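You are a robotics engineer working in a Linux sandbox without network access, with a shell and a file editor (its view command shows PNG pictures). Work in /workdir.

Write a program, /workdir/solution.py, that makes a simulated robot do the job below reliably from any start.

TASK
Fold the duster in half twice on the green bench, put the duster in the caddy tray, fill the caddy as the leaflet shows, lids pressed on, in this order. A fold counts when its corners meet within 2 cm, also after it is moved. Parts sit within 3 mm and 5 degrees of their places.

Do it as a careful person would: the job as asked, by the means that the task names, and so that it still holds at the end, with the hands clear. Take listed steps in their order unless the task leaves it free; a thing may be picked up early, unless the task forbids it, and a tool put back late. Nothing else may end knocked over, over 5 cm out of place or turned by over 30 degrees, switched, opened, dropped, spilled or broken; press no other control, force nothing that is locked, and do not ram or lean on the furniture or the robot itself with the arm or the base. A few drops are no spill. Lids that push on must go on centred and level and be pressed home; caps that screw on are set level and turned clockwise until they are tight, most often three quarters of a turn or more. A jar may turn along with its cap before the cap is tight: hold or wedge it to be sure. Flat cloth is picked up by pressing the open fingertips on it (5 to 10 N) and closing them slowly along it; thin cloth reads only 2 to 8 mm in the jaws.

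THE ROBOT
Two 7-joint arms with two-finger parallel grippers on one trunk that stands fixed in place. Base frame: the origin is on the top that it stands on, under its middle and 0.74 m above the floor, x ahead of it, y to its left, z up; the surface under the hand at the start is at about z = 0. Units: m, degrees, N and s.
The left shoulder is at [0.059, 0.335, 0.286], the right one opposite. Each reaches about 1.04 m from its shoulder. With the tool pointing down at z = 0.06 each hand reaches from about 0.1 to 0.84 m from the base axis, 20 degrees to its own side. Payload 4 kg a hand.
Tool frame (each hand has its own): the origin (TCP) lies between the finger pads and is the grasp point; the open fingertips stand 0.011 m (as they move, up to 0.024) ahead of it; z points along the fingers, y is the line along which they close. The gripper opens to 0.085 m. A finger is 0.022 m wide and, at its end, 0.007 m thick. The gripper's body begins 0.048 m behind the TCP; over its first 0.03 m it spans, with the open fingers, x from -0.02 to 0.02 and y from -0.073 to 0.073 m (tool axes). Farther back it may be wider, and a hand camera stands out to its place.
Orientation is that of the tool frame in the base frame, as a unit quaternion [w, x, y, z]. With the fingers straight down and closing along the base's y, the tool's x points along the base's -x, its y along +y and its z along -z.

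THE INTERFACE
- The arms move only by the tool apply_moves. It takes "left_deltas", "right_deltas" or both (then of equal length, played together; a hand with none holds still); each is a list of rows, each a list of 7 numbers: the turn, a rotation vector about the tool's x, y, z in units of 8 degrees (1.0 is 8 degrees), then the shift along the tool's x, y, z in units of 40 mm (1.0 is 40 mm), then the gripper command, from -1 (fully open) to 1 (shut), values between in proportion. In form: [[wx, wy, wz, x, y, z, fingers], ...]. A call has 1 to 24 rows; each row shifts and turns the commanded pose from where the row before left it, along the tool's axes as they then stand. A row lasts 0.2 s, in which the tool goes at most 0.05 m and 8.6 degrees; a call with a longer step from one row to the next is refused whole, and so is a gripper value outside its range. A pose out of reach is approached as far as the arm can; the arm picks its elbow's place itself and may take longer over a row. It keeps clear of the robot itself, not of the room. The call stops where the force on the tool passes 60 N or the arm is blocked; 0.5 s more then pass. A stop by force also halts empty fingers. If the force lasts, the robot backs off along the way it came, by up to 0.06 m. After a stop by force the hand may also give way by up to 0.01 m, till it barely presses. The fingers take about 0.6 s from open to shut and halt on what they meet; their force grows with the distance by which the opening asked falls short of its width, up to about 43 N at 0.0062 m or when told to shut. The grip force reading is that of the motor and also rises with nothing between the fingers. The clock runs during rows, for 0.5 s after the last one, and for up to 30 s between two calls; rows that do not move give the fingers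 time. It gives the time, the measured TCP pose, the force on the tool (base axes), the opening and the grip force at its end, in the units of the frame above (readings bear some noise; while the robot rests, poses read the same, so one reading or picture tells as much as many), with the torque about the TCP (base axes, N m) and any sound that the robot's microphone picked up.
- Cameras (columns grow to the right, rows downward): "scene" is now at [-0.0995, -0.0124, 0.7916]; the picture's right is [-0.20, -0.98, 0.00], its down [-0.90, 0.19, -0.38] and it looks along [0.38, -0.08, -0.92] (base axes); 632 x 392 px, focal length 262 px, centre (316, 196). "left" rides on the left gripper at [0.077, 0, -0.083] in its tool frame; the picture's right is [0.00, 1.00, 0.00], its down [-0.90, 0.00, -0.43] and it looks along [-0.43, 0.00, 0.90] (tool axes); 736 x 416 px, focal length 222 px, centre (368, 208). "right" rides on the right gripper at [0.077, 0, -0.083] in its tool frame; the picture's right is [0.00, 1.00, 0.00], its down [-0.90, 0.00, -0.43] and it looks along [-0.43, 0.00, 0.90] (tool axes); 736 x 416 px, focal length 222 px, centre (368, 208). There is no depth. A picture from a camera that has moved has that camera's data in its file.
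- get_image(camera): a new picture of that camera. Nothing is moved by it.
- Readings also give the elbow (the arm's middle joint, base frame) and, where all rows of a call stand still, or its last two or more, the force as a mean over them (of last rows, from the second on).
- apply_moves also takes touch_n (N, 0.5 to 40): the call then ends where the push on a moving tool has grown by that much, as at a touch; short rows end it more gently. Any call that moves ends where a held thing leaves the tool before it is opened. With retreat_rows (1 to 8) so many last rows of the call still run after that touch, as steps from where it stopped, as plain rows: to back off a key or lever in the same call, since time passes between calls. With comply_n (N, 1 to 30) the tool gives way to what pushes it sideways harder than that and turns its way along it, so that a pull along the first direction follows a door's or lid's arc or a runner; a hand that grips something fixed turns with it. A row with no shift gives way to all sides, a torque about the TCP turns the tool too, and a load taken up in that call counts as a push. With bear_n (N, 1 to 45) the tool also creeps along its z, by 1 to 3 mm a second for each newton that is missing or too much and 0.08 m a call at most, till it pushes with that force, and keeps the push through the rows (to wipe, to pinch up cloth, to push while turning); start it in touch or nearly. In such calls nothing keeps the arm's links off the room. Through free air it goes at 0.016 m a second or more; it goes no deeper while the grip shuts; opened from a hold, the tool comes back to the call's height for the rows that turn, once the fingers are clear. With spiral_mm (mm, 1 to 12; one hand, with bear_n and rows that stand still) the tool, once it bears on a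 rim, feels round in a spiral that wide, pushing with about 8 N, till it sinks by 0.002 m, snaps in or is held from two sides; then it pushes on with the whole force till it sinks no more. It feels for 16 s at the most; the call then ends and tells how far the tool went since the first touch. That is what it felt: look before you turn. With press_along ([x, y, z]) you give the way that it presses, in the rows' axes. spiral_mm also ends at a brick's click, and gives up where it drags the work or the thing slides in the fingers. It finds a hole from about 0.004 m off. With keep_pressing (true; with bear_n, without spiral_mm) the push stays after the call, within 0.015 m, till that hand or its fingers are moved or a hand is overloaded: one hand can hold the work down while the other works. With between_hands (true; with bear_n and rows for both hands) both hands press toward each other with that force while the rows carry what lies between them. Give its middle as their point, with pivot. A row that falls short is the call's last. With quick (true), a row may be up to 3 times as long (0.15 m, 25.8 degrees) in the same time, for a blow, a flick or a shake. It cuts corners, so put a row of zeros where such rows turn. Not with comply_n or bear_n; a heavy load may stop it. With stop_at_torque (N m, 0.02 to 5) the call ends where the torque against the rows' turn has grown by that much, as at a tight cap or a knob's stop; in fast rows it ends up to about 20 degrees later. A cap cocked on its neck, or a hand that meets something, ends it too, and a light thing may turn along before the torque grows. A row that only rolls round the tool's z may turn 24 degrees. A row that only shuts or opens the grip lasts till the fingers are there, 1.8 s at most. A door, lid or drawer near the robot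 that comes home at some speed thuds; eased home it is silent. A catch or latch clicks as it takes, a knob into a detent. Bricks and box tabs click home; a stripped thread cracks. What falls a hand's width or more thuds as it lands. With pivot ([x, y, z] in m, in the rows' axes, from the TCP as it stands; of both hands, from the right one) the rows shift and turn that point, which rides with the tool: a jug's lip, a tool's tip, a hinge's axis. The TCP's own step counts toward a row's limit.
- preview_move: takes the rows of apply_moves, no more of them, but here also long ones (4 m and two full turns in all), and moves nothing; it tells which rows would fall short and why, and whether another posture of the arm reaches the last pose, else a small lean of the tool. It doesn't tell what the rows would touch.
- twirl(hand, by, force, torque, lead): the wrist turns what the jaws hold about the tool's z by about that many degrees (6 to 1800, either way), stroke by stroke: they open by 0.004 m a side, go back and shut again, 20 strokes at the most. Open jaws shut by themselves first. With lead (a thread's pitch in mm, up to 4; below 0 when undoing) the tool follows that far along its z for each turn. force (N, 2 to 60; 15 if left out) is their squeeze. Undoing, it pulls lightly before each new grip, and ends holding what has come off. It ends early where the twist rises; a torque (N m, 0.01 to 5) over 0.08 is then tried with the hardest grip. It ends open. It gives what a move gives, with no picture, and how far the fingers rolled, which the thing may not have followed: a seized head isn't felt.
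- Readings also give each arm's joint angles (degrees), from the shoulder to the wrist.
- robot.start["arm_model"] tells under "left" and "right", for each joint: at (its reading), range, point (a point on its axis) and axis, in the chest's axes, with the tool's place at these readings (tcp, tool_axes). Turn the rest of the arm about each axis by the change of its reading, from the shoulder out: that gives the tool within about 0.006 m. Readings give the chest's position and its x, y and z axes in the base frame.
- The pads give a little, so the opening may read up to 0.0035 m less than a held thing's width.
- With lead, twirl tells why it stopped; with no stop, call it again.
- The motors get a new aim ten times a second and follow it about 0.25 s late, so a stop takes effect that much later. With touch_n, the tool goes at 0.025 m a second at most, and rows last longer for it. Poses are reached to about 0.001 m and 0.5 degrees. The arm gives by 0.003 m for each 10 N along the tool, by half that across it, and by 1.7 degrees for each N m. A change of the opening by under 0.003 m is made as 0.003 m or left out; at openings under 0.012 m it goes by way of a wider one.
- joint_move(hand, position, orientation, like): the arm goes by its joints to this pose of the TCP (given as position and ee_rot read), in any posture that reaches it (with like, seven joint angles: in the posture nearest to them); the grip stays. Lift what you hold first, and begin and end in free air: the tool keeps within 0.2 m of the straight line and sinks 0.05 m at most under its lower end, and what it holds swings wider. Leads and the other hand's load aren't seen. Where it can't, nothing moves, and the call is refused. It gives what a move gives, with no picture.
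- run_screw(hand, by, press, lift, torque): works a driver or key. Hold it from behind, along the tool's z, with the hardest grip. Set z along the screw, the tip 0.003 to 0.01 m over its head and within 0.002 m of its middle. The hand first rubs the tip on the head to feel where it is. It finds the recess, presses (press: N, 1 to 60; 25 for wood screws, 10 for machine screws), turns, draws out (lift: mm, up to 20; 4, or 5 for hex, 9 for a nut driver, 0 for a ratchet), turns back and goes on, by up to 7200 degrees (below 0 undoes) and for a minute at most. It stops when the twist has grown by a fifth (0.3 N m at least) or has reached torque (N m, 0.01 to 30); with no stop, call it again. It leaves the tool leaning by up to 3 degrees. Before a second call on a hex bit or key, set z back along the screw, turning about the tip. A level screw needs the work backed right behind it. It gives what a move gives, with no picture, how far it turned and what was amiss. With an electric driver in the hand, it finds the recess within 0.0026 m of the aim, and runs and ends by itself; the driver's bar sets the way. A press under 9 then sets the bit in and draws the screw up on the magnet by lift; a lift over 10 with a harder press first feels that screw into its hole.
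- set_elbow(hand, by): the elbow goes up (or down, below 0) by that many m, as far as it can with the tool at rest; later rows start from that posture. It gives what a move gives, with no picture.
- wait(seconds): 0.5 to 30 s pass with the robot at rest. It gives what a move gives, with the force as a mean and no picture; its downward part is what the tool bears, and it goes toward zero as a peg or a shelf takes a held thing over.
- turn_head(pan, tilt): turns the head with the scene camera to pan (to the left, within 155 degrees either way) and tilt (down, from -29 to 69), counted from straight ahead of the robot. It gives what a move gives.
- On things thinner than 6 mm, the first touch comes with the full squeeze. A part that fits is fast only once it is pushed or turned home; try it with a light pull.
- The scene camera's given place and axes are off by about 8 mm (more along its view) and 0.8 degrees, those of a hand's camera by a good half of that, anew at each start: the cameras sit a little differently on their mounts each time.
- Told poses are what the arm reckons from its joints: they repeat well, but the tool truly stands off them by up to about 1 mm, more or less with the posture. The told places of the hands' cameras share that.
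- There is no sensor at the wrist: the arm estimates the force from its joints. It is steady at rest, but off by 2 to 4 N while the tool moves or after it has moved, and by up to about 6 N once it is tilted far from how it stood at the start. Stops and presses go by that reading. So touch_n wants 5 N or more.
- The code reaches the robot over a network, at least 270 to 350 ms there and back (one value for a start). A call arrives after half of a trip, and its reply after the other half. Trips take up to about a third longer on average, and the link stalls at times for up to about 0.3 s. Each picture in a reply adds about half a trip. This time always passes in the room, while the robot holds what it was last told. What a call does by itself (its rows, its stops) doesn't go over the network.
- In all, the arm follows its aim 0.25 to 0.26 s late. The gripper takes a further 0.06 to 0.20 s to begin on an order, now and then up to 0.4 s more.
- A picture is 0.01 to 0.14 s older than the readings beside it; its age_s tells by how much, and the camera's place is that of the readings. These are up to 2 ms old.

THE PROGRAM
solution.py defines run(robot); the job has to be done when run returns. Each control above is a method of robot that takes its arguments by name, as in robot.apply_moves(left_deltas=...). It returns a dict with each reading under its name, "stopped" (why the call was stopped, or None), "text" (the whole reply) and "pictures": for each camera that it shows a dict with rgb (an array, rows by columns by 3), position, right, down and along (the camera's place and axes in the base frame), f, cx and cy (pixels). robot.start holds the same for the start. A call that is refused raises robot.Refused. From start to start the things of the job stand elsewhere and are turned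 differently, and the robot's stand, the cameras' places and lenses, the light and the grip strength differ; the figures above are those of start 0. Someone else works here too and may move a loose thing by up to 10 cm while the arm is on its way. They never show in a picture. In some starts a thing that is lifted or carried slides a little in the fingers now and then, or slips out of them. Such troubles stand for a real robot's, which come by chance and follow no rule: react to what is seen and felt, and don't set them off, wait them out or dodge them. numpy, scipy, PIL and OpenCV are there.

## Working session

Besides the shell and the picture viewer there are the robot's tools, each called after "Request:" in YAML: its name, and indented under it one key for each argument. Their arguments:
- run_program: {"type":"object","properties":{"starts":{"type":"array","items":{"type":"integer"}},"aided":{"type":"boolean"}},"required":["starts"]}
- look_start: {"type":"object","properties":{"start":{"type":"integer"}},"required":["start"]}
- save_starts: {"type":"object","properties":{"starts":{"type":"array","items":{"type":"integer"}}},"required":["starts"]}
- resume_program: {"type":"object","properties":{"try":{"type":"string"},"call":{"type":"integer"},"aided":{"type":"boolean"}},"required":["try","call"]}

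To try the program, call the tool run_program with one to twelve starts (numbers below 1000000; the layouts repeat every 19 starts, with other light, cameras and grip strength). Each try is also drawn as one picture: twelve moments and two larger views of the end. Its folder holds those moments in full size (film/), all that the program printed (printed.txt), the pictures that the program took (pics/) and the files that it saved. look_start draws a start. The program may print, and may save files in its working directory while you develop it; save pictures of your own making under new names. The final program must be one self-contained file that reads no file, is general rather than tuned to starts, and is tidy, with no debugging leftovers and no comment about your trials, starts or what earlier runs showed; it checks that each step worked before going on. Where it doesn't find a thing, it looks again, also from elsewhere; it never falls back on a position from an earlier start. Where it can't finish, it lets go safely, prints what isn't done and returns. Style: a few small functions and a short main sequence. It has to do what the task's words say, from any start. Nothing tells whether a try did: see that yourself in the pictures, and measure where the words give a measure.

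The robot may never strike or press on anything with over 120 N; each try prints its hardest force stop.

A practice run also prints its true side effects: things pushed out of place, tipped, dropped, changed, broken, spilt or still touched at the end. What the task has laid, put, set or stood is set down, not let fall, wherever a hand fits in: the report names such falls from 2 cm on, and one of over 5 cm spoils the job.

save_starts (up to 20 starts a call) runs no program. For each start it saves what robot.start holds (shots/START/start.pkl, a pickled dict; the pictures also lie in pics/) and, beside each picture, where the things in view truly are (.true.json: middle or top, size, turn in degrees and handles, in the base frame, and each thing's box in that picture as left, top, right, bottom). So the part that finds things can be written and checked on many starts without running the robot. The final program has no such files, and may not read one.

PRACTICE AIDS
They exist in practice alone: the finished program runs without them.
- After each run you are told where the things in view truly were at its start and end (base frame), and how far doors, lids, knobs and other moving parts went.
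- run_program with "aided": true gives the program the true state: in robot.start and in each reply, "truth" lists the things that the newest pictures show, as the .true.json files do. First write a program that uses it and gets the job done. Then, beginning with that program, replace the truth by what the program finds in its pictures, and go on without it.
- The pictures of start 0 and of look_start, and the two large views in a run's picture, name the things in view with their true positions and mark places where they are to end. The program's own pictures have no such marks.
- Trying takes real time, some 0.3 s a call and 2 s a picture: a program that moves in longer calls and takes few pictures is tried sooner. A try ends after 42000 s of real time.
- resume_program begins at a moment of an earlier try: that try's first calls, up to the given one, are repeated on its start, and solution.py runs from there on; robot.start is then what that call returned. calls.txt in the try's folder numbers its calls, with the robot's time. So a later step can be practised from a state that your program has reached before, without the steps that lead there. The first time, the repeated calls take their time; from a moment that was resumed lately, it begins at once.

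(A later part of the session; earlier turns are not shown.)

View /workdir/v/a.png

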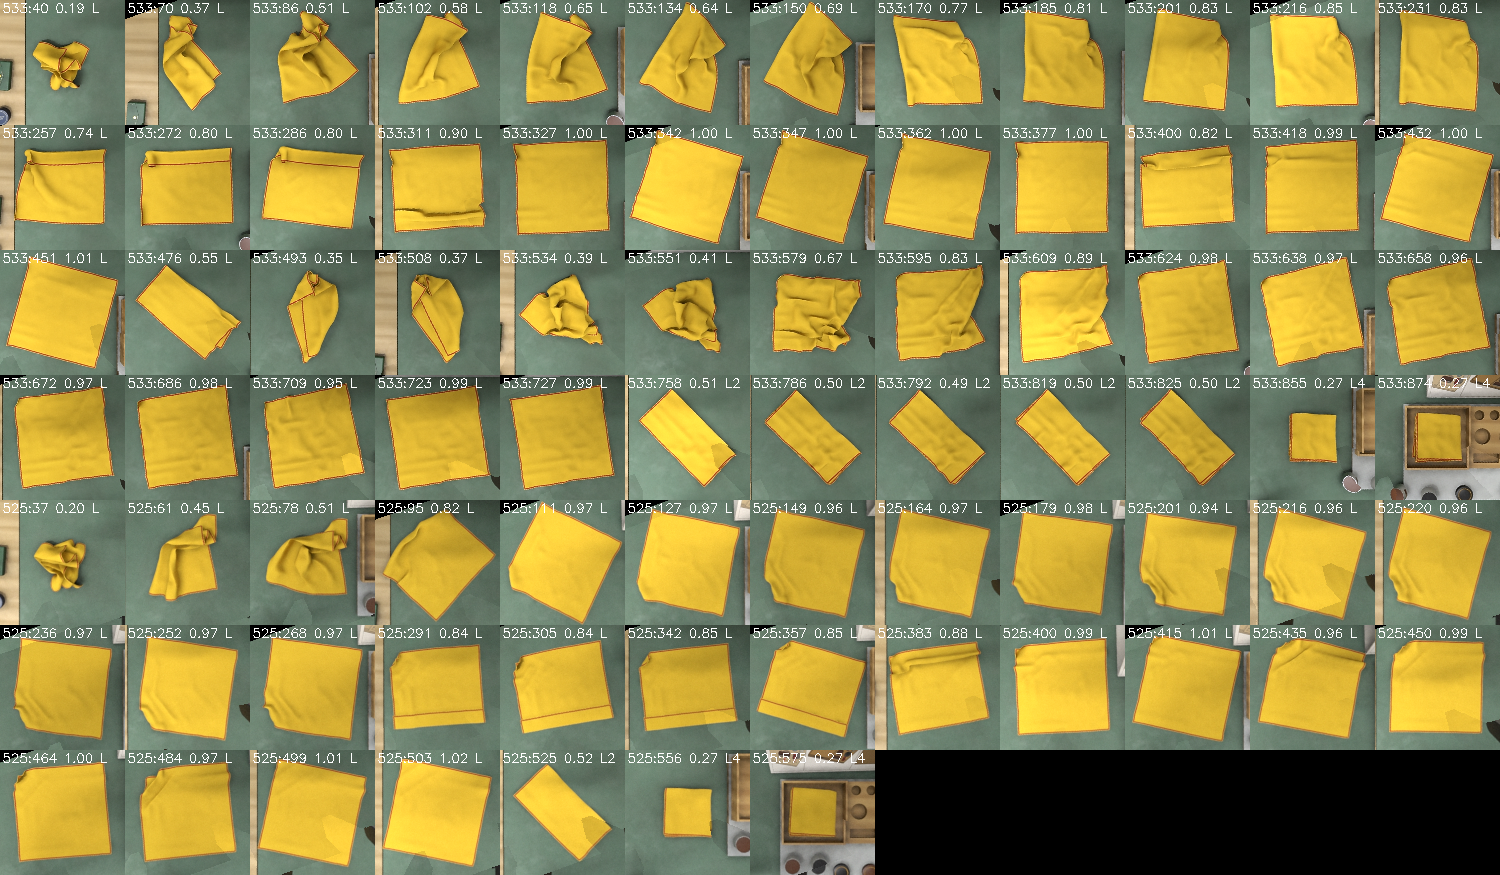

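View /workdir/runs/122_start533/film.png

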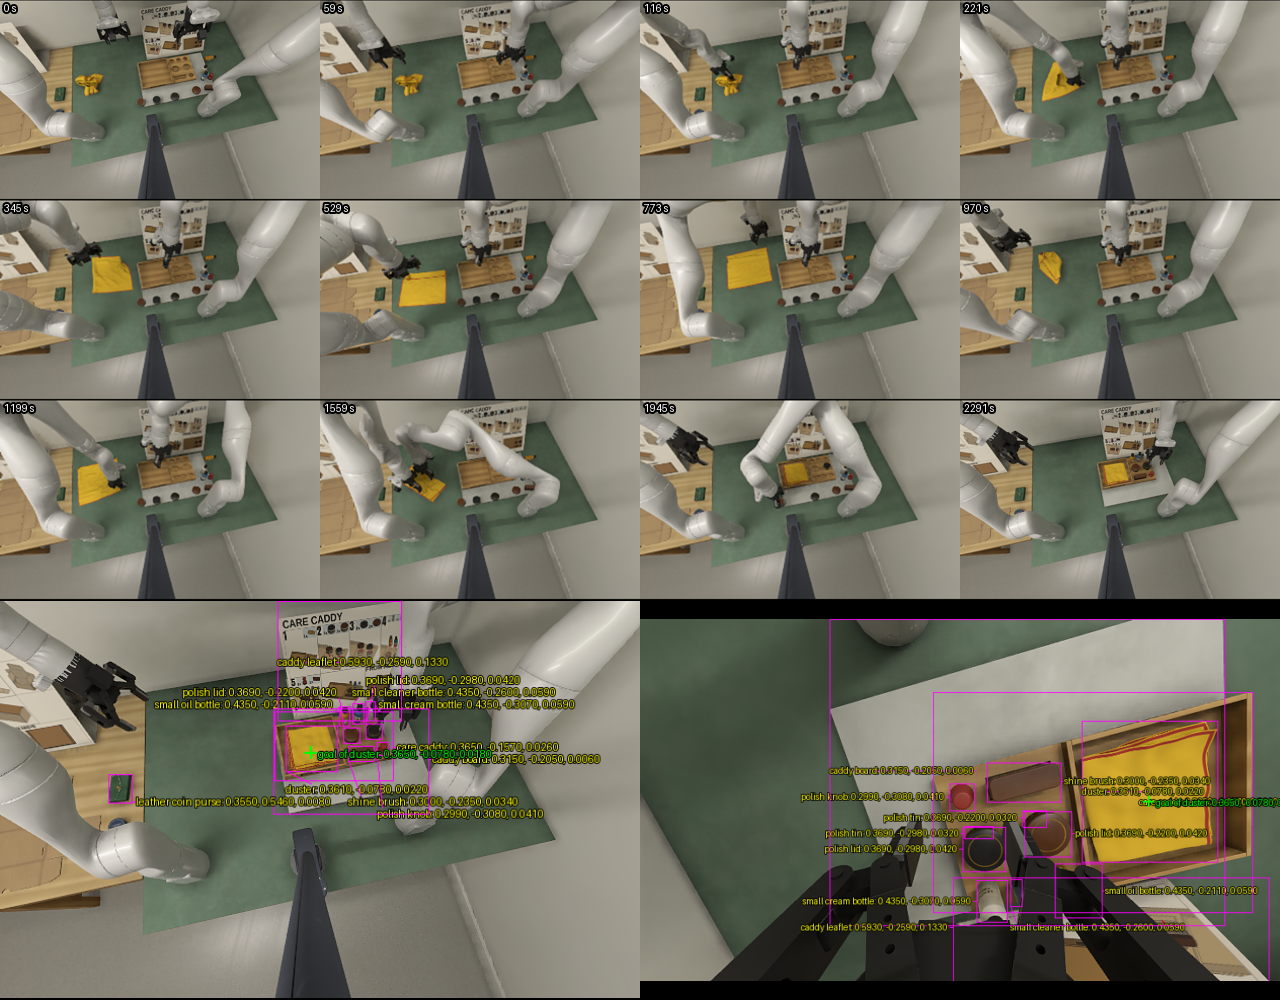

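```bash
cd /workdir && cat > dev/slack.py <<'EOF'
import glob,re,numpy as np
for f in sorted(glob.glob('/workdir/runs/*/log.txt')):
    r=f.split('/')[-2]; L=H=U=None
    if not 102<=int(r[:3])<=109 and int(r[:3])<123: continue
    for l in open(f):
        if ' laid ' in l and '[[' in l: L=np.array(eval(l[l.index('[['):]))
        if ' hung ' in l and '[[' in l: H=np.array(eval(l[l.index('[['):]))
        if m:=re.search(r'# lifted.* u (\[.*?\])',l): U=np.abs(eval(m[1]))
        m=re.search(r'VIEW \d+ t \d+ L (\w+) \[(-?\d+),(-?\d+)\]',l)
        if m and 'GAP' in l and m[1]=='4' and int(m[3])>130 and L is not None:
            C=np.array(eval(l[l.index('[[',l.index('GAP')):]))
            print(r,'pinch',U[2]-U if U is not None else '', 'hung z',H[2,2],H[:,2]-H[2,2],'laid x',L[2,0],L[:,0]-L[2,0],'released',C[:,0],'y',C[:,1])
EOF
python3 dev/slack.py; grep -h "ACT\|# K" runs/108*/log.txt | grep -v "ACT [QSsTPH]" | cut -c8-120 | paste - - | head -50;  sed -n '/^BASE/,/^def advance/p' runs/108_start228/solution.py
```

```text
102_start209 pinch [ 2 20  0  4] hung z 21 [14 17  0 10] laid x -127 [ 9 21  0  7] released [11 22  0  7] y [12  9  0  7]
102_start217 pinch [11 10  0 13] hung z 17 [20 16  0 18] laid x -132 [14 21  0 14] released [13 20  0 14] y [14  5  0 12]
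102_start222 pinch [-1  0  0 -1] hung z 47 [7 0 0 0] laid x -102 [3 5 0 1] released [3 5 0 0] y [ 4 -2  0  1]
102_start228 pinch [5 3 0 7] hung z 47 [6 5 0 0] laid x -114 [ 1 10  0  0] released [0 9 0 0] y [6 0 0 3]
102_start241 pinch [0 3 0 0] hung z 28 [7 3 0 0] laid x -135 [ 3  9  0 -1] released [ 2  9  0 -2] y [ 8 -2  0  3]
102_start247 pinch [0 2 0 2] hung z 30 [4 5 0 1] laid x -133 [ 0 12  0  0] released [-1 12  0 -1] y [5 1 0 1]
102_start255 pinch [-2  2  0  1] hung z 28 [5 3 0 0] laid x -132 [ 1 10  0 -1] released [ 1 10  0 -1] y [ 9 -1  0  4]
105_start234 pinch [0 0 0 2] hung z 48 [ 5  2  0 -2] laid x -98 [-5  3  0 -5] released [-6  4  0 -5] y [ 2 -3  0 -1]
105_start236 pinch [3 4 0 4] hung z 29 [7 6 0 1] laid x -118 [ 2 13  0  0] released [ 1 12  0 -1] y [ 0 -3  0 -3]
105_start243 pinch [4 4 0 7] hung z 45 [5 5 0 2] laid x -118 [ 2 10  0  3] released [1 9 0 2] y [5 1 0 1]
105_start247 pinch [4 3 0 5] hung z 42 [5 7 0 0] laid x -105 [ 2 11  0  0] released [ 1 11  0 -1] y [ 3  0  0 -1]
105_start252 pinch [-2 -2  0 -1] hung z 36 [-1 -2  0 -5] laid x -132 [ 0  9  0 -2] released [-1  9  0 -2] y [6 1 0 3]
105_start253 pinch [5 2 0 4] hung z 31 [5 8 0 0] laid x -119 [ 3 14  0  0] released [ 3 14  0  0] y [ 2  1  0 -1]
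105_start255 pinch [-6  8  0 -7] hung z 30 [ 9 10  0  3] laid x -119 [ 4 16  0  1] released [ 4 15  0  1] y [ 5  1  0 -1]
105_start256 pinch [4 3 0 3] hung z 28 [5 5 0 0] laid x -118 [ 1 16  0 -1] released [ 1 16  0 -2] y [4 2 0 2]
105_start262 pinch [-1  1  0  1] hung z 44 [6 2 0 1] laid x -119 [5 9 0 3] released [4 8 0 2] y [ 8 -4  0  2]
106_start496 pinch  hung z 46 [5 3 0 1] laid x -116 [ 1 12  0  2] released [ 1 12  0  2] y [ 3 -1  0  0]
106_start498 pinch  hung z 50 [ 3 -1  0  0] laid x -112 [-2  8  0  0] released [-2  8  0  0] y [9 4 0 7]
106_start503 pinch  hung z 44 [10  4  0  4] laid x -115 [ 2 10  0  3] released [ 1 11  0  3] y [10  4  0  7]
106_start504 pinch  hung z 48 [ 5  3  0 -1] laid x -114 [ 1 16  0  1] released [ 1 16  0  1] y [ 5 -1  0  1]
106_start506 pinch  hung z 29 [7 5 0 1] laid x -134 [ 2 15  0 -1] released [ 2 14  0 -2] y [3 4 0 1]
106_start508 pinch  hung z 28 [8 5 0 1] laid x -133 [ 2 12  0 -1] released [ 3 13  0 -1] y [ 7 -1  0  0]
106_start510 pinch  hung z 50 [-16  -9   0   7] laid x -105 [-25 -17   0  -7] released [-25 -19   0  -7] y [ 3 -4  0  0]
106_start510 pinch  hung z 50 [-16  -9   0   7] laid x -105 [-25 -17   0  -7] released [-25 -19   0  -7] y [ 3 -4  0  0]
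106_start511 pinch  hung z 25 [8 8 0 1] laid x -135 [ 4 13  0  0] released [ 4 13  0 -1] y [8 3 0 2]
107_start236 pinch [-3 11  0 -2] hung z 26 [ 6 14  0  2] laid x -135 [ 3 19  0  0] released [ 3 20  0  0] y [ 1  0  0 -2]
107_start242 pinch [3 0 0 3] hung z 28 [6 7 0 2] laid x -134 [ 2 16  0  1] released [ 3 16  0  1] y [6 1 0 3]
107_start261 pinch [-2  1  0 -1] hung z 29 [5 6 0 0] laid x -136 [ 3 18  0  1] released [ 3 18  0  0] y [5 0 0 0]
108_start228 pinch  hung z 30 [-1  5  0 -5] laid x -73 [-216   -2    0 -212] released [ 5 15  0  1] y [ 2 -3  0 -6]
108_start238 pinch  hung z 25 [ 2  9  0 -2] laid x -78 [-210    1    0 -206] released [ 5 13  0 -1] y [ 2 -3  0 -6]
108_start247 pinch  hung z 30 [-2  5  0 -6] laid x -74 [-214   -1    0 -211] released [ 6 15  0 -1] y [ 3 -1  0 -3]
108_start253 pinch  hung z 30 [ 0  6  0 -2] laid x -71 [-216   -4    0 -212] released [ 5 13  0  0] y [ 1 -3  0 -8]
108_start261 pinch  hung z 28 [1 6 0 0] laid x -78 [-209    3    0 -207] released [15 14  0 -3] y [10 -3  0 -9]
109_start234 pinch [-1  1  0 -1] hung z 26 [6 6 0 2] laid x -136 [ 4 14  0  0] released [ 3 14  0 -1] y [3 0 0 0]
109_start236 pinch [2 4 0 1] hung z 25 [9 8 0 0] laid x -136 [ 4 14  0 -1] released [ 4 13  0 -1] y [ 7 -1  0  1]
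109_start238 pinch [2 2 0 0] hung z 25 [ 8  8  0 -1] laid x -136 [ 6 16  0 -1] released [ 6 17  0  0] y [7 3 0 2]
109_start242 pinch [1 3 0 2] hung z 26 [6 7 0 1] laid x -136 [ 4 16  0  1] released [ 4 16  0  1] y [5 3 0 2]
109_start255 pinch [0 3 0 1] hung z 26 [5 8 0 1] laid x -135 [ 2 17  0  0] released [ 1 16  0 -1] y [ 2 -3  0 -1]
109_start261 pinch [ 1  4  0 -1] hung z 24 [12  9  0  0] laid x -139 [ 7 20  0  0] released [ 7 20  0  0] y [ 5  3  0 -2]
109_start272 pinch [4 4 0 2] hung z 25 [8 7 0 1] laid x -137 [ 4 17  0  0] released [ 4 16  0  0] y [ 3  1  0 -1]
109_start274 pinch [0 2 0 1] hung z 23 [8 6 0 2] laid x -137 [ 4 14  0  1] released [ 4 14  0  1] y [ 4 -2  0  3]
109_start280 pinch [3 3 0 3] hung z 26 [7 8 0 1] laid x -136 [ 3 17  0 -1] released [ 2 16  0 -2] y [ 4  0  0 -1]
 ACT G[85,45,36]	   # K [36,36] hz [43,37,31,36] x [-132,-120,-135,-135] y [3,-3,0,-5] gap 16
 ACT G[85,40,53]	   # K [36,26] hz [43,38,34,33] x [-131,-123,-134,-136] y [2,-4,0,-5] gap 14
 ACT G[85,48,32]	   # K [43,32] hz [39,36,28,31] x [-133,-125,-136,-138] y [1,-2,0,-4] gap 13
 ACT G[85,41,61]	   # K [37,54] hz [41,34,30,34] x [-132,-123,-135,-136] y [1,-3,0,-7] gap 14
   # K [43,49] hz [41,36,31,32] x [-132,-125,-136,-137] y [1,-2,0,-7] gap 14	   # K [41,31] hz [40,35,24,25] x [-132,-124,-142,-144] y [7,1,0,-3] gap 20
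 ACT G[85,35,45]	   # K [35,40] hz [52,38,33,34] x [-117,-119,-131,-132] y [7,-4,0,-8] gap 21
```

```bash
cd /workdir && sed -n '/^def halving2/,/^def advance/p' runs/105_start236/solution.py | cut -c1-210 | head -40; grep -h "ACT.*=" runs/105_start{234,236,243,247,252,253,255,256,262}/log.txt; grep -n "trail\b.*=\|def .*" runs/108_start228/solution.py | tail -12 | cut -c1-220; grep -l "trail" dev/exp*.py
```

```text
def halving2(rig, tips, end, angle, d):
    middle, line, back = tips.mean(axis=0), tips[0] - tips[1], heading(angle + 90)
    start, close, turned = end + 0.19 * back, norm(line) < 0.135, norm(line) * heading(angle)
    trail = (0.19, 0.165-d, 17), (0.18, 0.142-d, 17), (0.125, 0.12-d, 17), (0.095, 0.096-.8*d, 25), (0.04, 0.04, 35), (0, 0.013, 35)
    path = [(middle, 0, line, 0), (middle, 0.05, line, 0), ((middle + start) / 2, 0.17-d, line, 8),
            (start, 0.17-d, norm(line) * unit(line + turned), 17), *((end + left * back, height, turned, tilt) for left, height, tilt in trail)]
    grips, *moves = holding(rig, [abreast(*place, close, tilt) for *place, tilt in path], square=True)
    return grips, moves[:4], moves[4:], stepped(moves[-1], -(0.022+d) * back, 0.02 * Z - (0.022+d) * back, 0.06 * Z)
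def fold_again(rig, view):
    args=pop(); log('ACT',','.join(args)); EX.update({a.split('=')[0]:float(a.split('=')[1]) for a in args})
    ends = (view.quad + np.roll(view.quad, -1, axis=0))[np.argsort(view.size)[2:]] / 2
    ends, end = ends[np.argsort(ends @ view.folds().sum(axis=0))], beside(rig, (rig.room.board[0, 3] + 0.39) / 2, 0.31)
    log('ACT sk%.1f' % (1000 * (lower_middle(view, ends[0], unit(ends[1] - ends[0])) - ends[0]) @ heading(45)))
    grips, up, down, off = halving2(rig, ends + np.outer([-0.025, 0.012], unit(ends[0] - ends[1]))+EX['off']/1000*heading(45), end, 88, .014*(EX['ro']>55))
    EX['n']=18
    come_down(rig, view, grips, up + down + off, EX['ro']/1000)
    take_both_layers(rig, grips)
    lay(rig, up, down, off)
    return end + 0.06 * heading(170)
_advance=advance
def advance(rig,view,attempt):
[  418] ACT off=-3
[  419] ACT lo=46,zz=6
[  521] ACT ro=45,up=15,off=3
[  466] ACT up=16,zz=9,off=3
[ 1070] ACT ro=45,up=15,zz=4
[  507] ACT up=16,zz=9,off=-3
[  464] ACT up=16,zz=9
[  451] ACT lo=46,zz=6,off=-3
[  546] ACT ro=45,up=15,off=-3
2209:def note(rig,tag,part,frame,q,ref):
2212:def xnote(rig):
2218:def pnote(rig,part):
2223:def lower_middle(self, middle, inward):
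2231:def hem_distances(picture, tips):
2240:def overview(*a,**k):
2244:def fill_caddy(rig): pass
2246:def run(robot):
2251:def pop():
2267:def fold_again(rig, view):
2285:    def st(b,h,t): return {k:shifted(about(P,spun(sign*(t-35),axis))@f,b*back/1000+(h-13)*Z/1000) for k,f in last.items()}
2286:    def corners():
dev/exp36.py
```

```bash
cd /workdir && for r in runs/109_start2{34,36,38,42,55,61,72,74,80} runs/102_start2{22,28,41,47} runs/105_start2{34,43,52}; do grep -h " hung " $r/log.txt | tail -1 | cut -c12-; grep -h " laid " $r/log.txt | head -2 | tail -1| cut -c12-; done | paste - -; sed -n '/^def fold_again/,/^_advance/p' runs/108_start228/solution.py | tail -42 | cut -c1-200;  grep -h "ACT.*[a-z]\|# K\|# " runs/108_start2{28,38,47,53,60}/log.txt | cut -c8-130; N=4 BOX=218,60,518,360 python3 dev/strip.py 4 109_start242 109_start261
```

```text
 hung 251 [0.0037, 0.0053] [[-13,15,32],[-2,12,32],[-3,22,26],[-10,19,28]]	 laid 253 [0.0037, 0.0047] [[-132,27,6],[-122,24,1],[-136,24,1],[-136,24,3]]
 hung 254 [0.0031, 0.004] [[7,19,34],[15,10,33],[16,12,25],[7,12,25]]	 laid 256 [0.0031, 0.004] [[-132,31,6],[-122,23,1],[-136,24,1],[-137,25,3]]
 hung 228 [0.0033, 0.0026] [[-6,26,33],[7,18,33],[-1,21,25],[-3,19,24]]	 laid 230 [0.0033, 0.0026] [[-130,30,4],[-120,25,1],[-136,23,3],[-137,24,5]]
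 hung 237 [0.0035, 0.0048] [[-11,17,32],[1,14,33],[0,18,26],[-10,17,27]]	 laid 239 [0.0035, 0.0044] [[-132,29,4],[-120,26,1],[-136,23,1],[-135,26,3]]
 hung 272 [0.0037, 0.0028] [[-9,15,31],[22,13,34],[12,16,26],[-4,17,27]]	 laid 274 [0.0037, 0.0028] [[-133,28,5],[-118,23,1],[-135,26,1],[-135,25,3]]
 hung 219 [0.0027, 0.0045] [[-22,21,36],[-7,15,33],[-6,19,24],[-18,12,24]]	 laid 221 [0.0027, 0.0045] [[-132,28,5],[-119,26,1],[-139,23,1],[-139,21,3]]
 hung 234 [0.0036, 0.0036] [[-14,22,33],[-1,18,32],[0,21,25],[-8,18,26]]	 laid 236 [0.0036, 0.0036] [[-133,27,5],[-120,24,1],[-137,23,1],[-137,22,3]]
 hung 235 [0.0032, 0.0052] [[-2,18,31],[10,12,29],[11,15,23],[1,19,25]]	 laid 237 [0.0032, 0.0052] [[-133,29,6],[-123,23,1],[-137,25,1],[-136,28,3]]
 hung 221 [0.0035, 0.0033] [[-9,24,33],[7,17,34],[6,19,26],[-6,18,27]]	 laid 223 [0.0035, 0.0033] [[-133,31,4],[-119,27,1],[-136,26,1],[-137,26,3]]
 hung 168 [0.0045, 0.0036] [[-14,31,54],[19,22,47],[17,25,47],[-12,26,47]]	 laid 170 [0.0045, 0.0036] [[-99,35,5],[-97,29,1],[-102,31,2],[-101,32,4]]
 hung 126 [0.0045, 0.0036] [[-10,39,53],[13,29,52],[12,30,47],[4,31,47]]	 laid 128 [0.0045, 0.0036] [[-113,42,4],[-104,36,1],[-114,36,1],[-114,39,2]]
 hung 133 [0.0061, 0.0048] [[-4,25,35],[10,15,31],[10,19,28],[0,18,28]]	 laid 135 [0.0061, 0.0048] [[-132,30,6],[-126,20,1],[-135,22,2],[-136,25,4]]
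 hung 129 [0.0043, 0.0052] [[-7,27,34],[6,21,35],[6,23,30],[-8,22,31]]	 laid 131 [0.0043, 0.0052] [[-133,31,6],[-121,27,1],[-133,26,2],[-133,28,5]]
 hung 128 [0.0043, 0.0031] [[-18,29,53],[-1,22,50],[-3,24,48],[-12,19,46]]	 laid 130 [0.0043, 0.0031] [[-103,31,5],[-95,25,1],[-98,28,2],[-103,27,4]]
 hung 159 [0.006, 0.004] [[-16,33,50],[2,28,50],[-5,29,45],[-6,27,47]]	 laid 161 [0.006, 0.004] [[-116,37,7],[-108,32,1],[-118,32,4],[-115,32,5]]
 hung 301 [0.004, 0.0036] [[-16,26,35],[7,20,34],[6,18,36],[-10,20,31]]	 laid 303 [0.004, 0.0036] [[-132,25,4],[-123,19,1],[-132,18,2],[-134,21,3]]
 B=[(190,165,17),(180,142,17),(125,120,17),(95,96,25),(40,35,35),(0,7,35)],
 C=[(150,165,17),(140,142,17),(100,115,17),(75,90,25),(25,40,35),(0,13,35)],
 D=[(190,165,0),(180,142,0),(125,120,0),(95,96,10),(40,40,25),(0,13,35)],
 F=[(210,165,17),(200,142,17),(140,120,17),(80,110,25),(10,40,35),(-20,13,35)],
 G=[(190,165,17),(190,145,17),(120,128,25),(70,100,35),(25,55,35),(0,13,35)],
 H=[(160,165,17),(150,140,17),(135,128,17),(90,105,25),(30,45,35),(0,13,35)],
 K=[(190,165,35),(180,142,35),(125,120,35),(95,96,35),(40,40,35),(0,13,35)],
 E=[(190,165,30),(180,142,30),(125,120,35),(95,96,42),(50,45,48),(20,13,48)],
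 S=[(130,165,30),(125,142,30),(100,115,30),(80,90,30),(30,40,35),(0,13,35)],
)
def fold_again(rig, view):
    args=pop(); log('ACT sk',*args)
    ends = (view.quad + np.roll(view.quad, -1, axis=0))[np.argsort(view.size)[2:]] / 2
    ends, end = ends[np.argsort(ends @ view.folds().sum(axis=0))], beside(rig, (rig.room.board[0, 3] + 0.39) / 2, 0.31)
    tips=ends + np.outer([-0.025, 0.012], unit(ends[0] - ends[1]))
    grips, up, down, off = halving(rig, tips, end, 88)
    come_down(rig, view, grips, up + down + off, 0.045)
    if args[0]=='soft':
        left, right = (apply(grips[hand], Z * fingertip(0)) for hand in HANDS)
        tipped = about(right, spun(20, unit(np.cross(left - right, Z)))) @ grips["right"]
        rig.glide({"left": [shifted(grips["left"], 0.05 * Z)]}, 0.05)
        shut_on(rig, ["right"], on_top(rig, ["right"], 7))
        rig.glide({"right": [shifted(tipped, 0.015 * Z)]}, 0.05)
        rig.jaws({"left": 0.06}); rig.glide({"left": [shifted(grips["left"], .008 * Z)]}, 0.05); rig.jaws({"left": 0.004}, 10); rig.play({'left':[[0]*6+[rig.command('left')]]*3})
        carry(rig, stepped(grips, 0.02 * Z), 0.05)
    else: take_both_layers(rig, grips)
    carry(rig,up); back=heading(178); axis=np.cross(back,Z); last=down[-1]; P=level(end,.013)
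    sign=np.sign((spun(5,axis)@last['left'])[2,2]-last['left'][2,2])
    def st(b,h,t): return {k:shifted(about(P,spun(sign*(t-35),axis))@f,b*back/1000+(h-13)*Z/1000) for k,f in last.items()}
    def corners():
        rig.robot.get_image(camera='left'); return tc(rig)[0]-tips_of(rig)[0]*[1,1,0]
    try:
        for k,name in enumerate(args[1:]):
            T=TR[name[0]]; speed={'f':.18,'s':.04}.get(name[1:],.08)
            if k: carry(rig,[st(60,100,25),st(T[0][0]-30,170,T[0][2])],.12)
            carry(rig,[st(T[0][0],170,T[0][2])],.06); H=corners()
            carry(rig,[st(*p) for p in T],speed); C=corners()
            log('  #',name,mm([rig.width(h)*10 for h in HANDS]),'hz',mm(H[:,2]),'x',mm(C[:,0]),'y',mm(C[:,1]-C[2,1]),'gap',mm(norm(C[:,None]-C).max()))
        release(rig,off); vnote(rig,overview(rig,end + 0.06 * heading(170)))
    except Trouble as t: log('TROUBLE',t)
    raise SystemExit
EX['n']=10
 ACT sk hard A S B C D F G H K Af As A E
   # A [39,36] hz [38,41,32,34] x [-133,-120,-134,-134] y [3,-1,0,-1] gap 15
   # S [39,36] hz [41,38,32,35] x [-133,-112,-127,-132] y [1,-4,0,-6] gap 22
   # B [45,36] hz [37,37,30,33] x [-133,-122,-136,-135] y [2,-3,0,-6] gap 14
   # C [39,36] hz [38,37,30,33] x [-134,-119,-135,-135] y [0,-4,0,-6] gap 17
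   # D [39,36] hz [37,38,30,33] x [-133,-121,-136,-135] y [2,-4,0,-4] gap 16
   # F [39,36] hz [40,38,31,34] x [-133,-122,-135,-136] y [2,-5,0,-5] gap 15
   # G [39,36] hz [39,38,31,34] x [-133,-123,-137,-136] y [2,-3,0,-6] gap 14
   # H [36,36] hz [38,37,29,32] x [-133,-120,-135,-136] y [-1,-3,0,-7] gap 17
   # K [36,36] hz [43,37,31,36] x [-132,-120,-135,-135] y [3,-3,0,-5] gap 16
   # Af [36,36] hz [38,37,30,33] x [-134,-122,-137,-137] y [1,-3,0,-6] gap 16
   # As [36,36] hz [38,37,30,33] x [-132,-121,-136,-135] y [3,-3,0,-4] gap 15
   # A [36,36] hz [40,39,31,35] x [-134,-121,-137,-136] y [2,-2,0,-5] gap 16
   # E [36,36] hz [42,37,30,34] x [-130,-120,-136,-135] y [3,-3,0,-6] gap 16
 ACT sk hard A B C D F G H K Af As S A E
   # A [40,26] hz [40,39,36,35] x [-134,-121,-134,-135] y [5,1,0,1] gap 15
   # B [40,33] hz [39,37,34,34] x [-133,-124,-135,-135] y [3,-1,0,-1] gap 12
   # C [40,26] hz [38,37,34,34] x [-134,-120,-133,-135] y [1,-3,0,-2] gap 16
   # D [36,26] hz [36,38,33,33] x [-133,-122,-134,-135] y [3,-3,0,-1] gap 14
   # F [36,26] hz [38,37,33,32] x [-131,-122,-133,-135] y [2,-3,0,-3] gap 14
   # G [36,26] hz [38,37,32,32] x [-131,-122,-133,-135] y [3,-3,0,-3] gap 14
   # H [36,26] hz [39,38,33,32] x [-132,-124,-134,-136] y [1,-5,0,-4] gap 13
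   # K [36,26] hz [43,38,34,33] x [-131,-123,-134,-136] y [2,-4,0,-5] gap 14
   # Af [36,26] hz [39,38,33,32] x [-132,-122,-134,-137] y [2,-2,0,-4] gap 16
   # As [36,26] hz [39,38,33,32] x [-131,-122,-134,-136] y [4,-2,0,-2] gap 15
   # S [36,26] hz [41,37,33,32] x [-131,-118,-131,-136] y [2,-6,0,-5] gap 18
   # A [36,26] hz [40,38,33,32] x [-130,-122,-135,-137] y [4,-3,0,-4] gap 16
   # E [36,26] hz [41,37,34,32] x [-131,-124,-136,-138] y [3,-3,0,-6] gap 15
 ACT sk hard A K Af As S B C D F G H A E
   # A [43,32] hz [37,38,30,31] x [-134,-123,-137,-137] y [4,1,0,0] gap 14
   # K [43,32] hz [39,36,28,31] x [-133,-125,-136,-138] y [1,-2,0,-4] gap 13
   # Af [43,32] hz [37,37,28,30] x [-135,-125,-137,-138] y [1,-1,0,-2] gap 13
   # As [43,32] hz [36,37,28,30] x [-133,-123,-136,-137] y [1,0,0,-2] gap 14
   # S [43,32] hz [38,36,27,30] x [-134,-117,-128,-134] y [-2,-3,0,-6] gap 17
   # B [36,32] hz [37,37,28,30] x [-133,-122,-138,-137] y [1,-2,0,-4] gap 16
   # C [32,32] hz [37,37,28,30] x [-133,-119,-137,-137] y [1,-2,0,-3] gap 18
   # D [32,28] hz [36,39,28,30] x [-133,-121,-138,-138] y [3,-1,0,-2] gap 17
   # F [32,28] hz [39,38,28,30] x [-132,-123,-137,-138] y [3,-3,0,-3] gap 15
   # G [32,28] hz [38,38,28,30] x [-131,-123,-137,-137] y [3,-2,0,-2] gap 14
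   # H [32,28] hz [38,37,27,29] x [-132,-122,-137,-138] y [2,-1,0,-3] gap 16
   # A [32,28] hz [38,37,27,29] x [-132,-121,-137,-138] y [3,0,0,-2] gap 17
   # E [32,28] hz [41,37,28,31] x [-132,-124,-139,-139] y [2,-2,0,-4] gap 15
 ACT sk hard A As S B C D F G H K Af A E
   # A [37,61] hz [37,36,31,31] x [-133,-122,-135,-136] y [3,1,0,-2] gap 14
   # As [37,54] hz [37,35,30,31] x [-133,-121,-135,-136] y [3,0,0,-2] gap 15
   # S [37,61] hz [39,34,30,32] x [-134,-115,-125,-130] y [-1,-6,0,-5] gap 20
   # B [41,54] hz [37,35,30,32] x [-133,-125,-137,-137] y [2,-3,0,-4] gap 12
   # C [37,54] hz [37,35,29,32] x [-134,-123,-136,-137] y [0,-4,0,-6] gap 14
   # D [37,54] hz [36,36,29,31] x [-133,-122,-136,-136] y [2,-2,0,-5] gap 14
   # F [37,54] hz [36,34,28,31] x [-132,-123,-135,-135] y [1,-3,0,-6] gap 13
   # G [37,54] hz [38,35,29,32] x [-134,-124,-137,-137] y [1,-3,0,-6] gap 13
   # H [37,54] hz [37,35,29,32] x [-133,-124,-135,-136] y [0,-5,0,-7] gap 12
   # K [37,54] hz [41,34,30,34] x [-132,-123,-135,-136] y [1,-3,0,-7] gap 14
   # Af [31,54] hz [38,36,30,33] x [-134,-124,-136,-137] y [1,-3,0,-7] gap 14
   # A [31,54] hz [38,36,29,33] x [-133,-123,-136,-136] y [1,-3,0,-7] gap 14
   # E [31,54] hz [41,35,30,34] x [-133,-125,-138,-137] y [1,-3,0,-8] gap 13
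 ACT sk soft A C D F G H K Af As S B A E
   # A [44,31] hz [38,37,29,29] x [-133,-126,-137,-139] y [8,2,0,4] gap 13
   # C [41,31] hz [38,37,28,29] x [-133,-122,-138,-140] y [6,1,0,0] gap 18
   # D [41,31] hz [36,37,26,26] x [-132,-123,-139,-140] y [8,2,0,0] gap 17
   # F [41,27] hz [38,36,25,25] x [-132,-124,-140,-141] y [7,2,0,-1] gap 17
   # G [41,31] hz [37,36,24,25] x [-130,-124,-140,-141] y [5,2,0,-4] gap 18
   # H [41,27] hz [37,36,24,24] x [-133,-121,-140,-143] y [4,2,0,-4] gap 23
   # K [41,31] hz [40,35,24,25] x [-132,-124,-142,-144] y [7,1,0,-3] gap 20
   # Af [41,27] hz [38,36,23,24] x [-133,-124,-142,-145] y [6,3,0,-4] gap 22
   # As [37,27] hz [38,37,23,24] x [-133,-124,-143,-145] y [7,3,0,-3] gap 22
   # S [37,27] hz [40,35,23,24] x [-133,-109,-136,-141] y [3,0,0,-6] gap 33
   # B [37,31] hz [41,37,23,24] x [-134,-126,-147,-148] y [9,1,0,-5] gap 23
   # A [37,27] hz [41,37,22,23] x [-133,-123,-145,-147] y [9,2,0,-6] gap 25
   # E [31,27] hz [42,37,22,23] x [-132,-125,-147,-149] y [11,3,0,-6] gap 26
```

View /workdir/v/a.png

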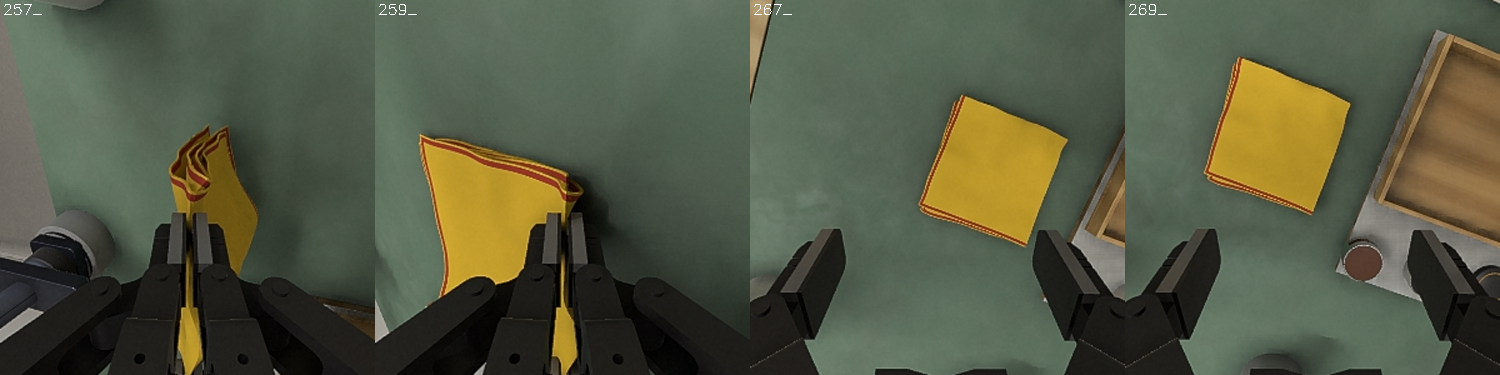

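```bash
cd /workdir && cmp solution.py dev/fallback_122.py && echo "identical to tested build" && wc -l solution.py && python3 -m py_compile solution.py && echo compiled && python3 dev/unused.py; echo "--- file io / truth / debugging leftovers:"; grep -nE "open\(|pickle|json|imwrite|\.save\(|np\.load|truth|__import__|os\.|sys\." solution.py; echo "--- trial words:"; grep -niE "start [0-9]|run [0-9]+|trial|layout|earlier run|TODO|debug|XXX" solution.py; echo "--- imports:"; grep -nE "^(import|from) " solution.py; echo "--- prints:"; grep -n "print(" solution.py
```

```text
identical to tested build
2169 solution.py
compiled
unused []
attrs unused set()
undefined set()
longest 147 lines 2169
--- file io / truth / debugging leftovers:
357:        for before, after in (([up, self.in_the_open(up)], [self.in_the_open(over), over]),
367:    def in_the_open(self, frame):
2042:def lift_open(rig, view, afresh=False):
2072:    return lift_open(rig, view, afresh=attempt % 4 == 3 and not view.open)
--- trial words:
742:    def misses(trial, matches):
744:                               for (_, picture), frame, (points, normals, found, _) in zip(sightings, arrange(trial), matches)])
--- imports:
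1:import itertools
2:from contextlib import suppress
3:from copy import copy
4:from dataclasses import dataclass, replace
5:from functools import cached_property
7:import cv2
8:import numpy as np
9:from numpy.linalg import inv
10:from scipy import ndimage, optimize
11:from scipy.spatial.transform import Rotation, Slerp
--- prints:
1321:            print(f"{part.name}: {trouble}; trying again")
2105:            print(f"duster: {trouble}; trying again")
2166:        print("The duster lies folded in the tray and the caddy is filled.")
2169:        print(f"Not done: {left_to_do} ({trouble}).")
```

```bash
cd /workdir && sed -n 1,60p solution.py && echo ... && tail -120 solution.py; ls -d */ | head -30
```

```text
import itertools
from contextlib import suppress
from copy import copy
from dataclasses import dataclass, replace
from functools import cached_property

import cv2
import numpy as np
from numpy.linalg import inv
from scipy import ndimage, optimize
from scipy.spatial.transform import Rotation, Slerp

X, Y, Z = np.eye(3)
HANDS = ("left", "right")


class Trouble(Exception):
    """A step did not work out."""


class Slipped(Trouble):
    """What the fingers held has left them."""


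class NoRoom(Trouble):
    """A step cannot be made in this way; nothing has been touched."""


# ---------------------------------------------------------------- geometry

def norm(v):
    return np.linalg.norm(v, axis=-1)


def unit(v):
    v = np.asarray(v, float)
    return v / np.maximum(norm(v), 1e-12)[..., None]


def turn(axis, degrees):
    return Rotation.from_rotvec(unit(axis) * np.radians(degrees)).as_matrix()


def pose(position, rotation=np.eye(3)):
    frame = np.eye(4)
    frame[:3, :3], frame[:3, 3] = rotation, position
    return frame


def shifted(frame, by):
    moved = frame.copy()
    moved[..., :3, 3] += by
    return moved


def raised(frame, height):
    return shifted(frame, Z * max(height - frame[2, 3], 0))


def spun(degrees, axis=Z):
...
    return draw_out(rig, view)


def flatten_and_fold(rig, view, attempt):
    """Drag the duster about and turn out its corners for as long as that helps, and fold it once it lies flat. Else lift it."""
    widest, idle, turns = view.area, 0, 0
    while on_bench(rig, view):
        if view.middle_line is not None and view.flaws <= (idle > 2) * (1 + (attempt > 14)):
            with suppress(NoRoom):
                return fold_once(rig, view)
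        if idle > (2 if view.open and view.hem_depth < 0.02 else 0):
            break
        for tuck in view.tucks() if idle and turns < 3 else ():
            with suppress(NoRoom):
                view = overview(rig, turn_out(rig, view, *tuck))
                widest, idle, turns = 0, 0, turns + 1
                break
        with suppress(NoRoom):
            view = overview(rig, draw_out(rig, view))
            if view.layers:
                return view.middle
        widest, idle = max(widest, view.area), 0 if view.area > widest + 0.03 else idle + 1
    return lift_open(rig, view, afresh=attempt % 4 == 3 and not view.open)


def advance(rig, view, attempt):
    """Take the next step with the duster, going by how it lies. Gives where it should be afterwards."""
    if view.layers and on_bench(rig, view):
        with suppress(NoRoom):
            return stow(rig, view) if view.layers == 4 else fold_again(rig, view)
    if view.stacked and on_bench(rig, view):
        with suppress(NoRoom):
            return unfold(rig, view)
    return flatten_and_fold(rig, view, attempt)


def spot_duster(rig):
    """Roughly where the duster is, by the head's camera."""
    for pan in (None, 25, -25, 60, -60):
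        if pan:
            rig.state = rig.robot.turn_head(pan=pan, tilt=66)
        with suppress(Trouble):
            return TopView([look(rig, "scene")], beside(rig, 0.42, 0.1), 0.65).middle
    raise Trouble("the duster is not in view")


def do_duster(rig, middle):
    """Spread the duster, fold it twice and put it in the tray; what is seen to have gone wrong is done again."""
    for attempt in range(24):
        try:
            middle, view = None, overview(rig, spot_duster(rig) if middle is None else middle)
            if view.layers == 4 and in_tray(rig, view.middle, -0.06):
                return
            middle = advance(rig, view, attempt)
        except Trouble as trouble:
            print(f"duster: {trouble}; trying again")
            put_down(rig)
    raise Trouble("the duster is not folded and in the tray")


# ---------------------------------------------------------------- the job

def spot_caddy(rig):
    """Roughly where the caddy is, by the head's camera."""
    for pan in (None, -20, 20, -55, 55):
        if pan:
            rig.state = rig.robot.turn_head(pan=pan, tilt=66)
        with suppress(Trouble):
            return search_station([look(rig, "scene")], (0.42, -0.1, 0), 0.3, 0.012)
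    raise Trouble("the caddy is not in view")


def take_bearings(rig, hand, doubt):
    """Look at the caddy from several sides, to learn where it is and how the hand's camera sits. Gives the pictures."""
    for lower in (0, 0.015, -0.02):
        pictures, tools = zip(*[(view(rig, hand, np.subtract(place, (0, 0, lower, 0, 0))), rig.tool(hand)) for place in SURVEY[hand]])
        with suppress(Trouble):
            if doubt > 0.01:
                rig.room.caddy = search_station(pictures, rig.room.caddy[:3, 3], 0.04, 0.004)
            calibrate(rig, hand, pictures, tools, doubt)
            return pictures
    raise Trouble(f"the caddy is not clearly seen by the {hand} hand")


def look_round(rig):
    """Find the caddy, the leaflet and the parts. Gives where the duster is."""
    caddy = spot_caddy(rig)
    rig.room, rig.parts = Room(caddy, caddy), leaflet_parts()
    duster = spot_duster(rig)
    clear_of_shelf = (caddy[0, 3] + 0.02, 1, 1)
    rig.glide({h: [pose(np.minimum(level(rig.tool(h)[:3, 3], 0.24), clear_of_shelf), downward())] for h in HANDS})
    rig.travel("left", pose(beside(rig, 0.4, 0.5) + 0.2 * Z, downward(0, -15)))
    pictures = take_bearings(rig, "right", 0.02)
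    find_leaflet(rig.room, pictures)
    survey(rig, rig.parts, pictures)
    stand_back(rig, -0.3)
    take_bearings(rig, "left", 0.0005)
    rig.travel("left", pose(level(duster, 0.25) - 0.06 * Y, downward(200, -15)))
    return duster


def fill_caddy(rig):
    """Put every part in its place, in the leaflet's order."""
    stand_aside(rig)
    survey(rig, rig.parts, views(rig, SURVEY[HAND]))
    for part in rig.parts:
        fit_part(rig, part)
    let_go(rig, HAND)


def run(robot):
    rig, left_to_do = Rig(robot), "fold the duster and put it in the tray, fill the caddy"
    try:
        do_duster(rig, look_round(rig))
        left_to_do = "fill the caddy"
        fill_caddy(rig)
        print("The duster lies folded in the tray and the caddy is filled.")
    except Trouble as trouble:
        put_down(rig)
        print(f"Not done: {left_to_do} ({trouble}).")
__pycache__/
dev/
pics/
runs/
shots/
src/
start0/
v/
```

```bash
cd /workdir && ls -dt runs/* | head -14; d=$(ls -dt runs/*527* | head -1); echo $d; ls $d; wc -l $d/calls.txt; cut -c1-170 $d/calls.txt | sed -n 1,150p
```

```text
runs/122_start533
runs/122_start525
runs/122_start529
runs/122_start526
runs/122_start531
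runs/122_start528
runs/122_start530
runs/122_start536
runs/122_start532
runs/122_start534
runs/122_start535
runs/122_start527
runs/121_start514
runs/120_start514
runs/122_start527
calls.txt
film
film.png
pics
printed.txt
solution.py
388 runs/122_start527/calls.txt
1 0.3 s get_image
2 1.4 s get_image
3 3.3 s apply_moves
4 6.6 s joint_move
5 7.7 s apply_moves
6 9.9 s apply_moves
7 10.3 s get_image
8 12.8 s apply_moves
9 13.1 s get_image
10 27.6 s joint_move
11 28.7 s apply_moves
12 29.1 s get_image
13 32.8 s apply_moves
14 33.2 s get_image
15 37.5 s apply_moves
16 37.8 s get_image
17 55.6 s apply_moves
18 60.9 s joint_move
19 65.8 s joint_move
20 66.9 s apply_moves
21 67.2 s get_image
22 71.3 s apply_moves
23 71.7 s get_image
24 76.4 s apply_moves
25 79.7 s apply_moves
26 80.8 s apply_moves
27 81.9 s apply_moves
28 82.3 s get_image
29 84.7 s apply_moves
30 85.1 s get_image
31 87.6 s apply_moves
32 88.0 s get_image
33 89.4 s apply_moves
34 89.8 s get_image
35 91.2 s apply_moves
36 91.6 s get_image
37 93.7 s apply_moves
38 95.0 s apply_moves
39 95.4 s get_image
40 96.6 s apply_moves
41 98.5 s apply_moves
42 100.5 s apply_moves
43 104.6 s apply_moves
44 106.7 s apply_moves
45 107.8 s apply_moves
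46 109.5 s apply_moves
47 112.0 s apply_moves
48 112.4 s get_image
49 114.4 s apply_moves
50 114.8 s get_image
51 116.9 s apply_moves
52 121.4 s apply_moves
53 121.8 s get_image
54 123.1 s apply_moves
55 125.0 s apply_moves
56 127.0 s apply_moves
57 131.2 s apply_moves
58 133.2 s apply_moves
59 134.8 s apply_moves
60 136.7 s apply_moves
61 141.2 s apply_moves
62 141.6 s get_image
63 143.7 s apply_moves
64 144.1 s get_image
65 146.3 s apply_moves
66 150.6 s apply_moves
67 151.0 s get_image
68 152.2 s apply_moves
69 154.1 s apply_moves
70 156.1 s apply_moves
71 159.0 s apply_moves
72 161.1 s apply_moves
73 162.6 s apply_moves
74 164.3 s apply_moves
75 168.6 s apply_moves
76 168.9 s get_image
77 171.0 s apply_moves
78 171.4 s get_image
79 173.7 s apply_moves
80 178.4 s joint_move
81 179.5 s apply_moves
82 182.6 s joint_move
83 185.5 s joint_move
84 186.5 s apply_moves
85 186.9 s get_image
86 188.2 s apply_moves
87 190.2 s apply_moves
88 192.2 s apply_moves
89 194.5 s apply_moves
90 196.6 s apply_moves
91 200.1 s apply_moves
92 202.0 s apply_moves
93 206.7 s apply_moves
94 207.1 s get_image
95 209.1 s apply_moves
96 209.6 s get_image
97 211.5 s apply_moves
98 217.1 s joint_move
99 221.9 s joint_move
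100 223.0 s apply_moves
101 225.6 s joint_move
102 226.6 s apply_moves
103 227.0 s get_image
104 228.7 s apply_moves
105 230.8 s apply_moves
106 239.5 s apply_moves
107 240.6 s apply_moves
108 246.2 s apply_moves
109 248.1 s apply_moves
110 253.5 s apply_moves
111 255.3 s apply_moves
112 258.6 s apply_moves
113 261.5 s apply_moves
114 263.3 s apply_moves
115 266.0 s apply_moves
116 266.4 s get_image
117 269.0 s apply_moves
118 269.4 s get_image
119 272.1 s apply_moves
120 276.0 s joint_move
121 277.1 s apply_moves
122 283.8 s joint_move
123 284.9 s apply_moves
124 285.3 s get_image
125 287.0 s apply_moves
126 289.1 s apply_moves
127 291.4 s apply_moves
128 300.9 s apply_moves
129 302.0 s apply_moves
130 303.9 s apply_moves
131 305.2 s apply_moves
132 307.2 s apply_moves
133 334.5 s apply_moves
134 335.6 s apply_moves
135 337.5 s apply_moves
136 343.2 s apply_moves
137 344.7 s apply_moves
138 350.0 s apply_moves
139 356.5 s apply_moves
140 359.8 s apply_moves
141 365.6 s apply_moves
142 366.9 s apply_moves
143 368.6 s apply_moves
144 372.4 s apply_moves
145 372.8 s get_image
146 374.7 s apply_moves
147 375.2 s get_image
148 378.6 s apply_moves
149 380.0 s apply_moves
150 382.8 s apply_moves
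```

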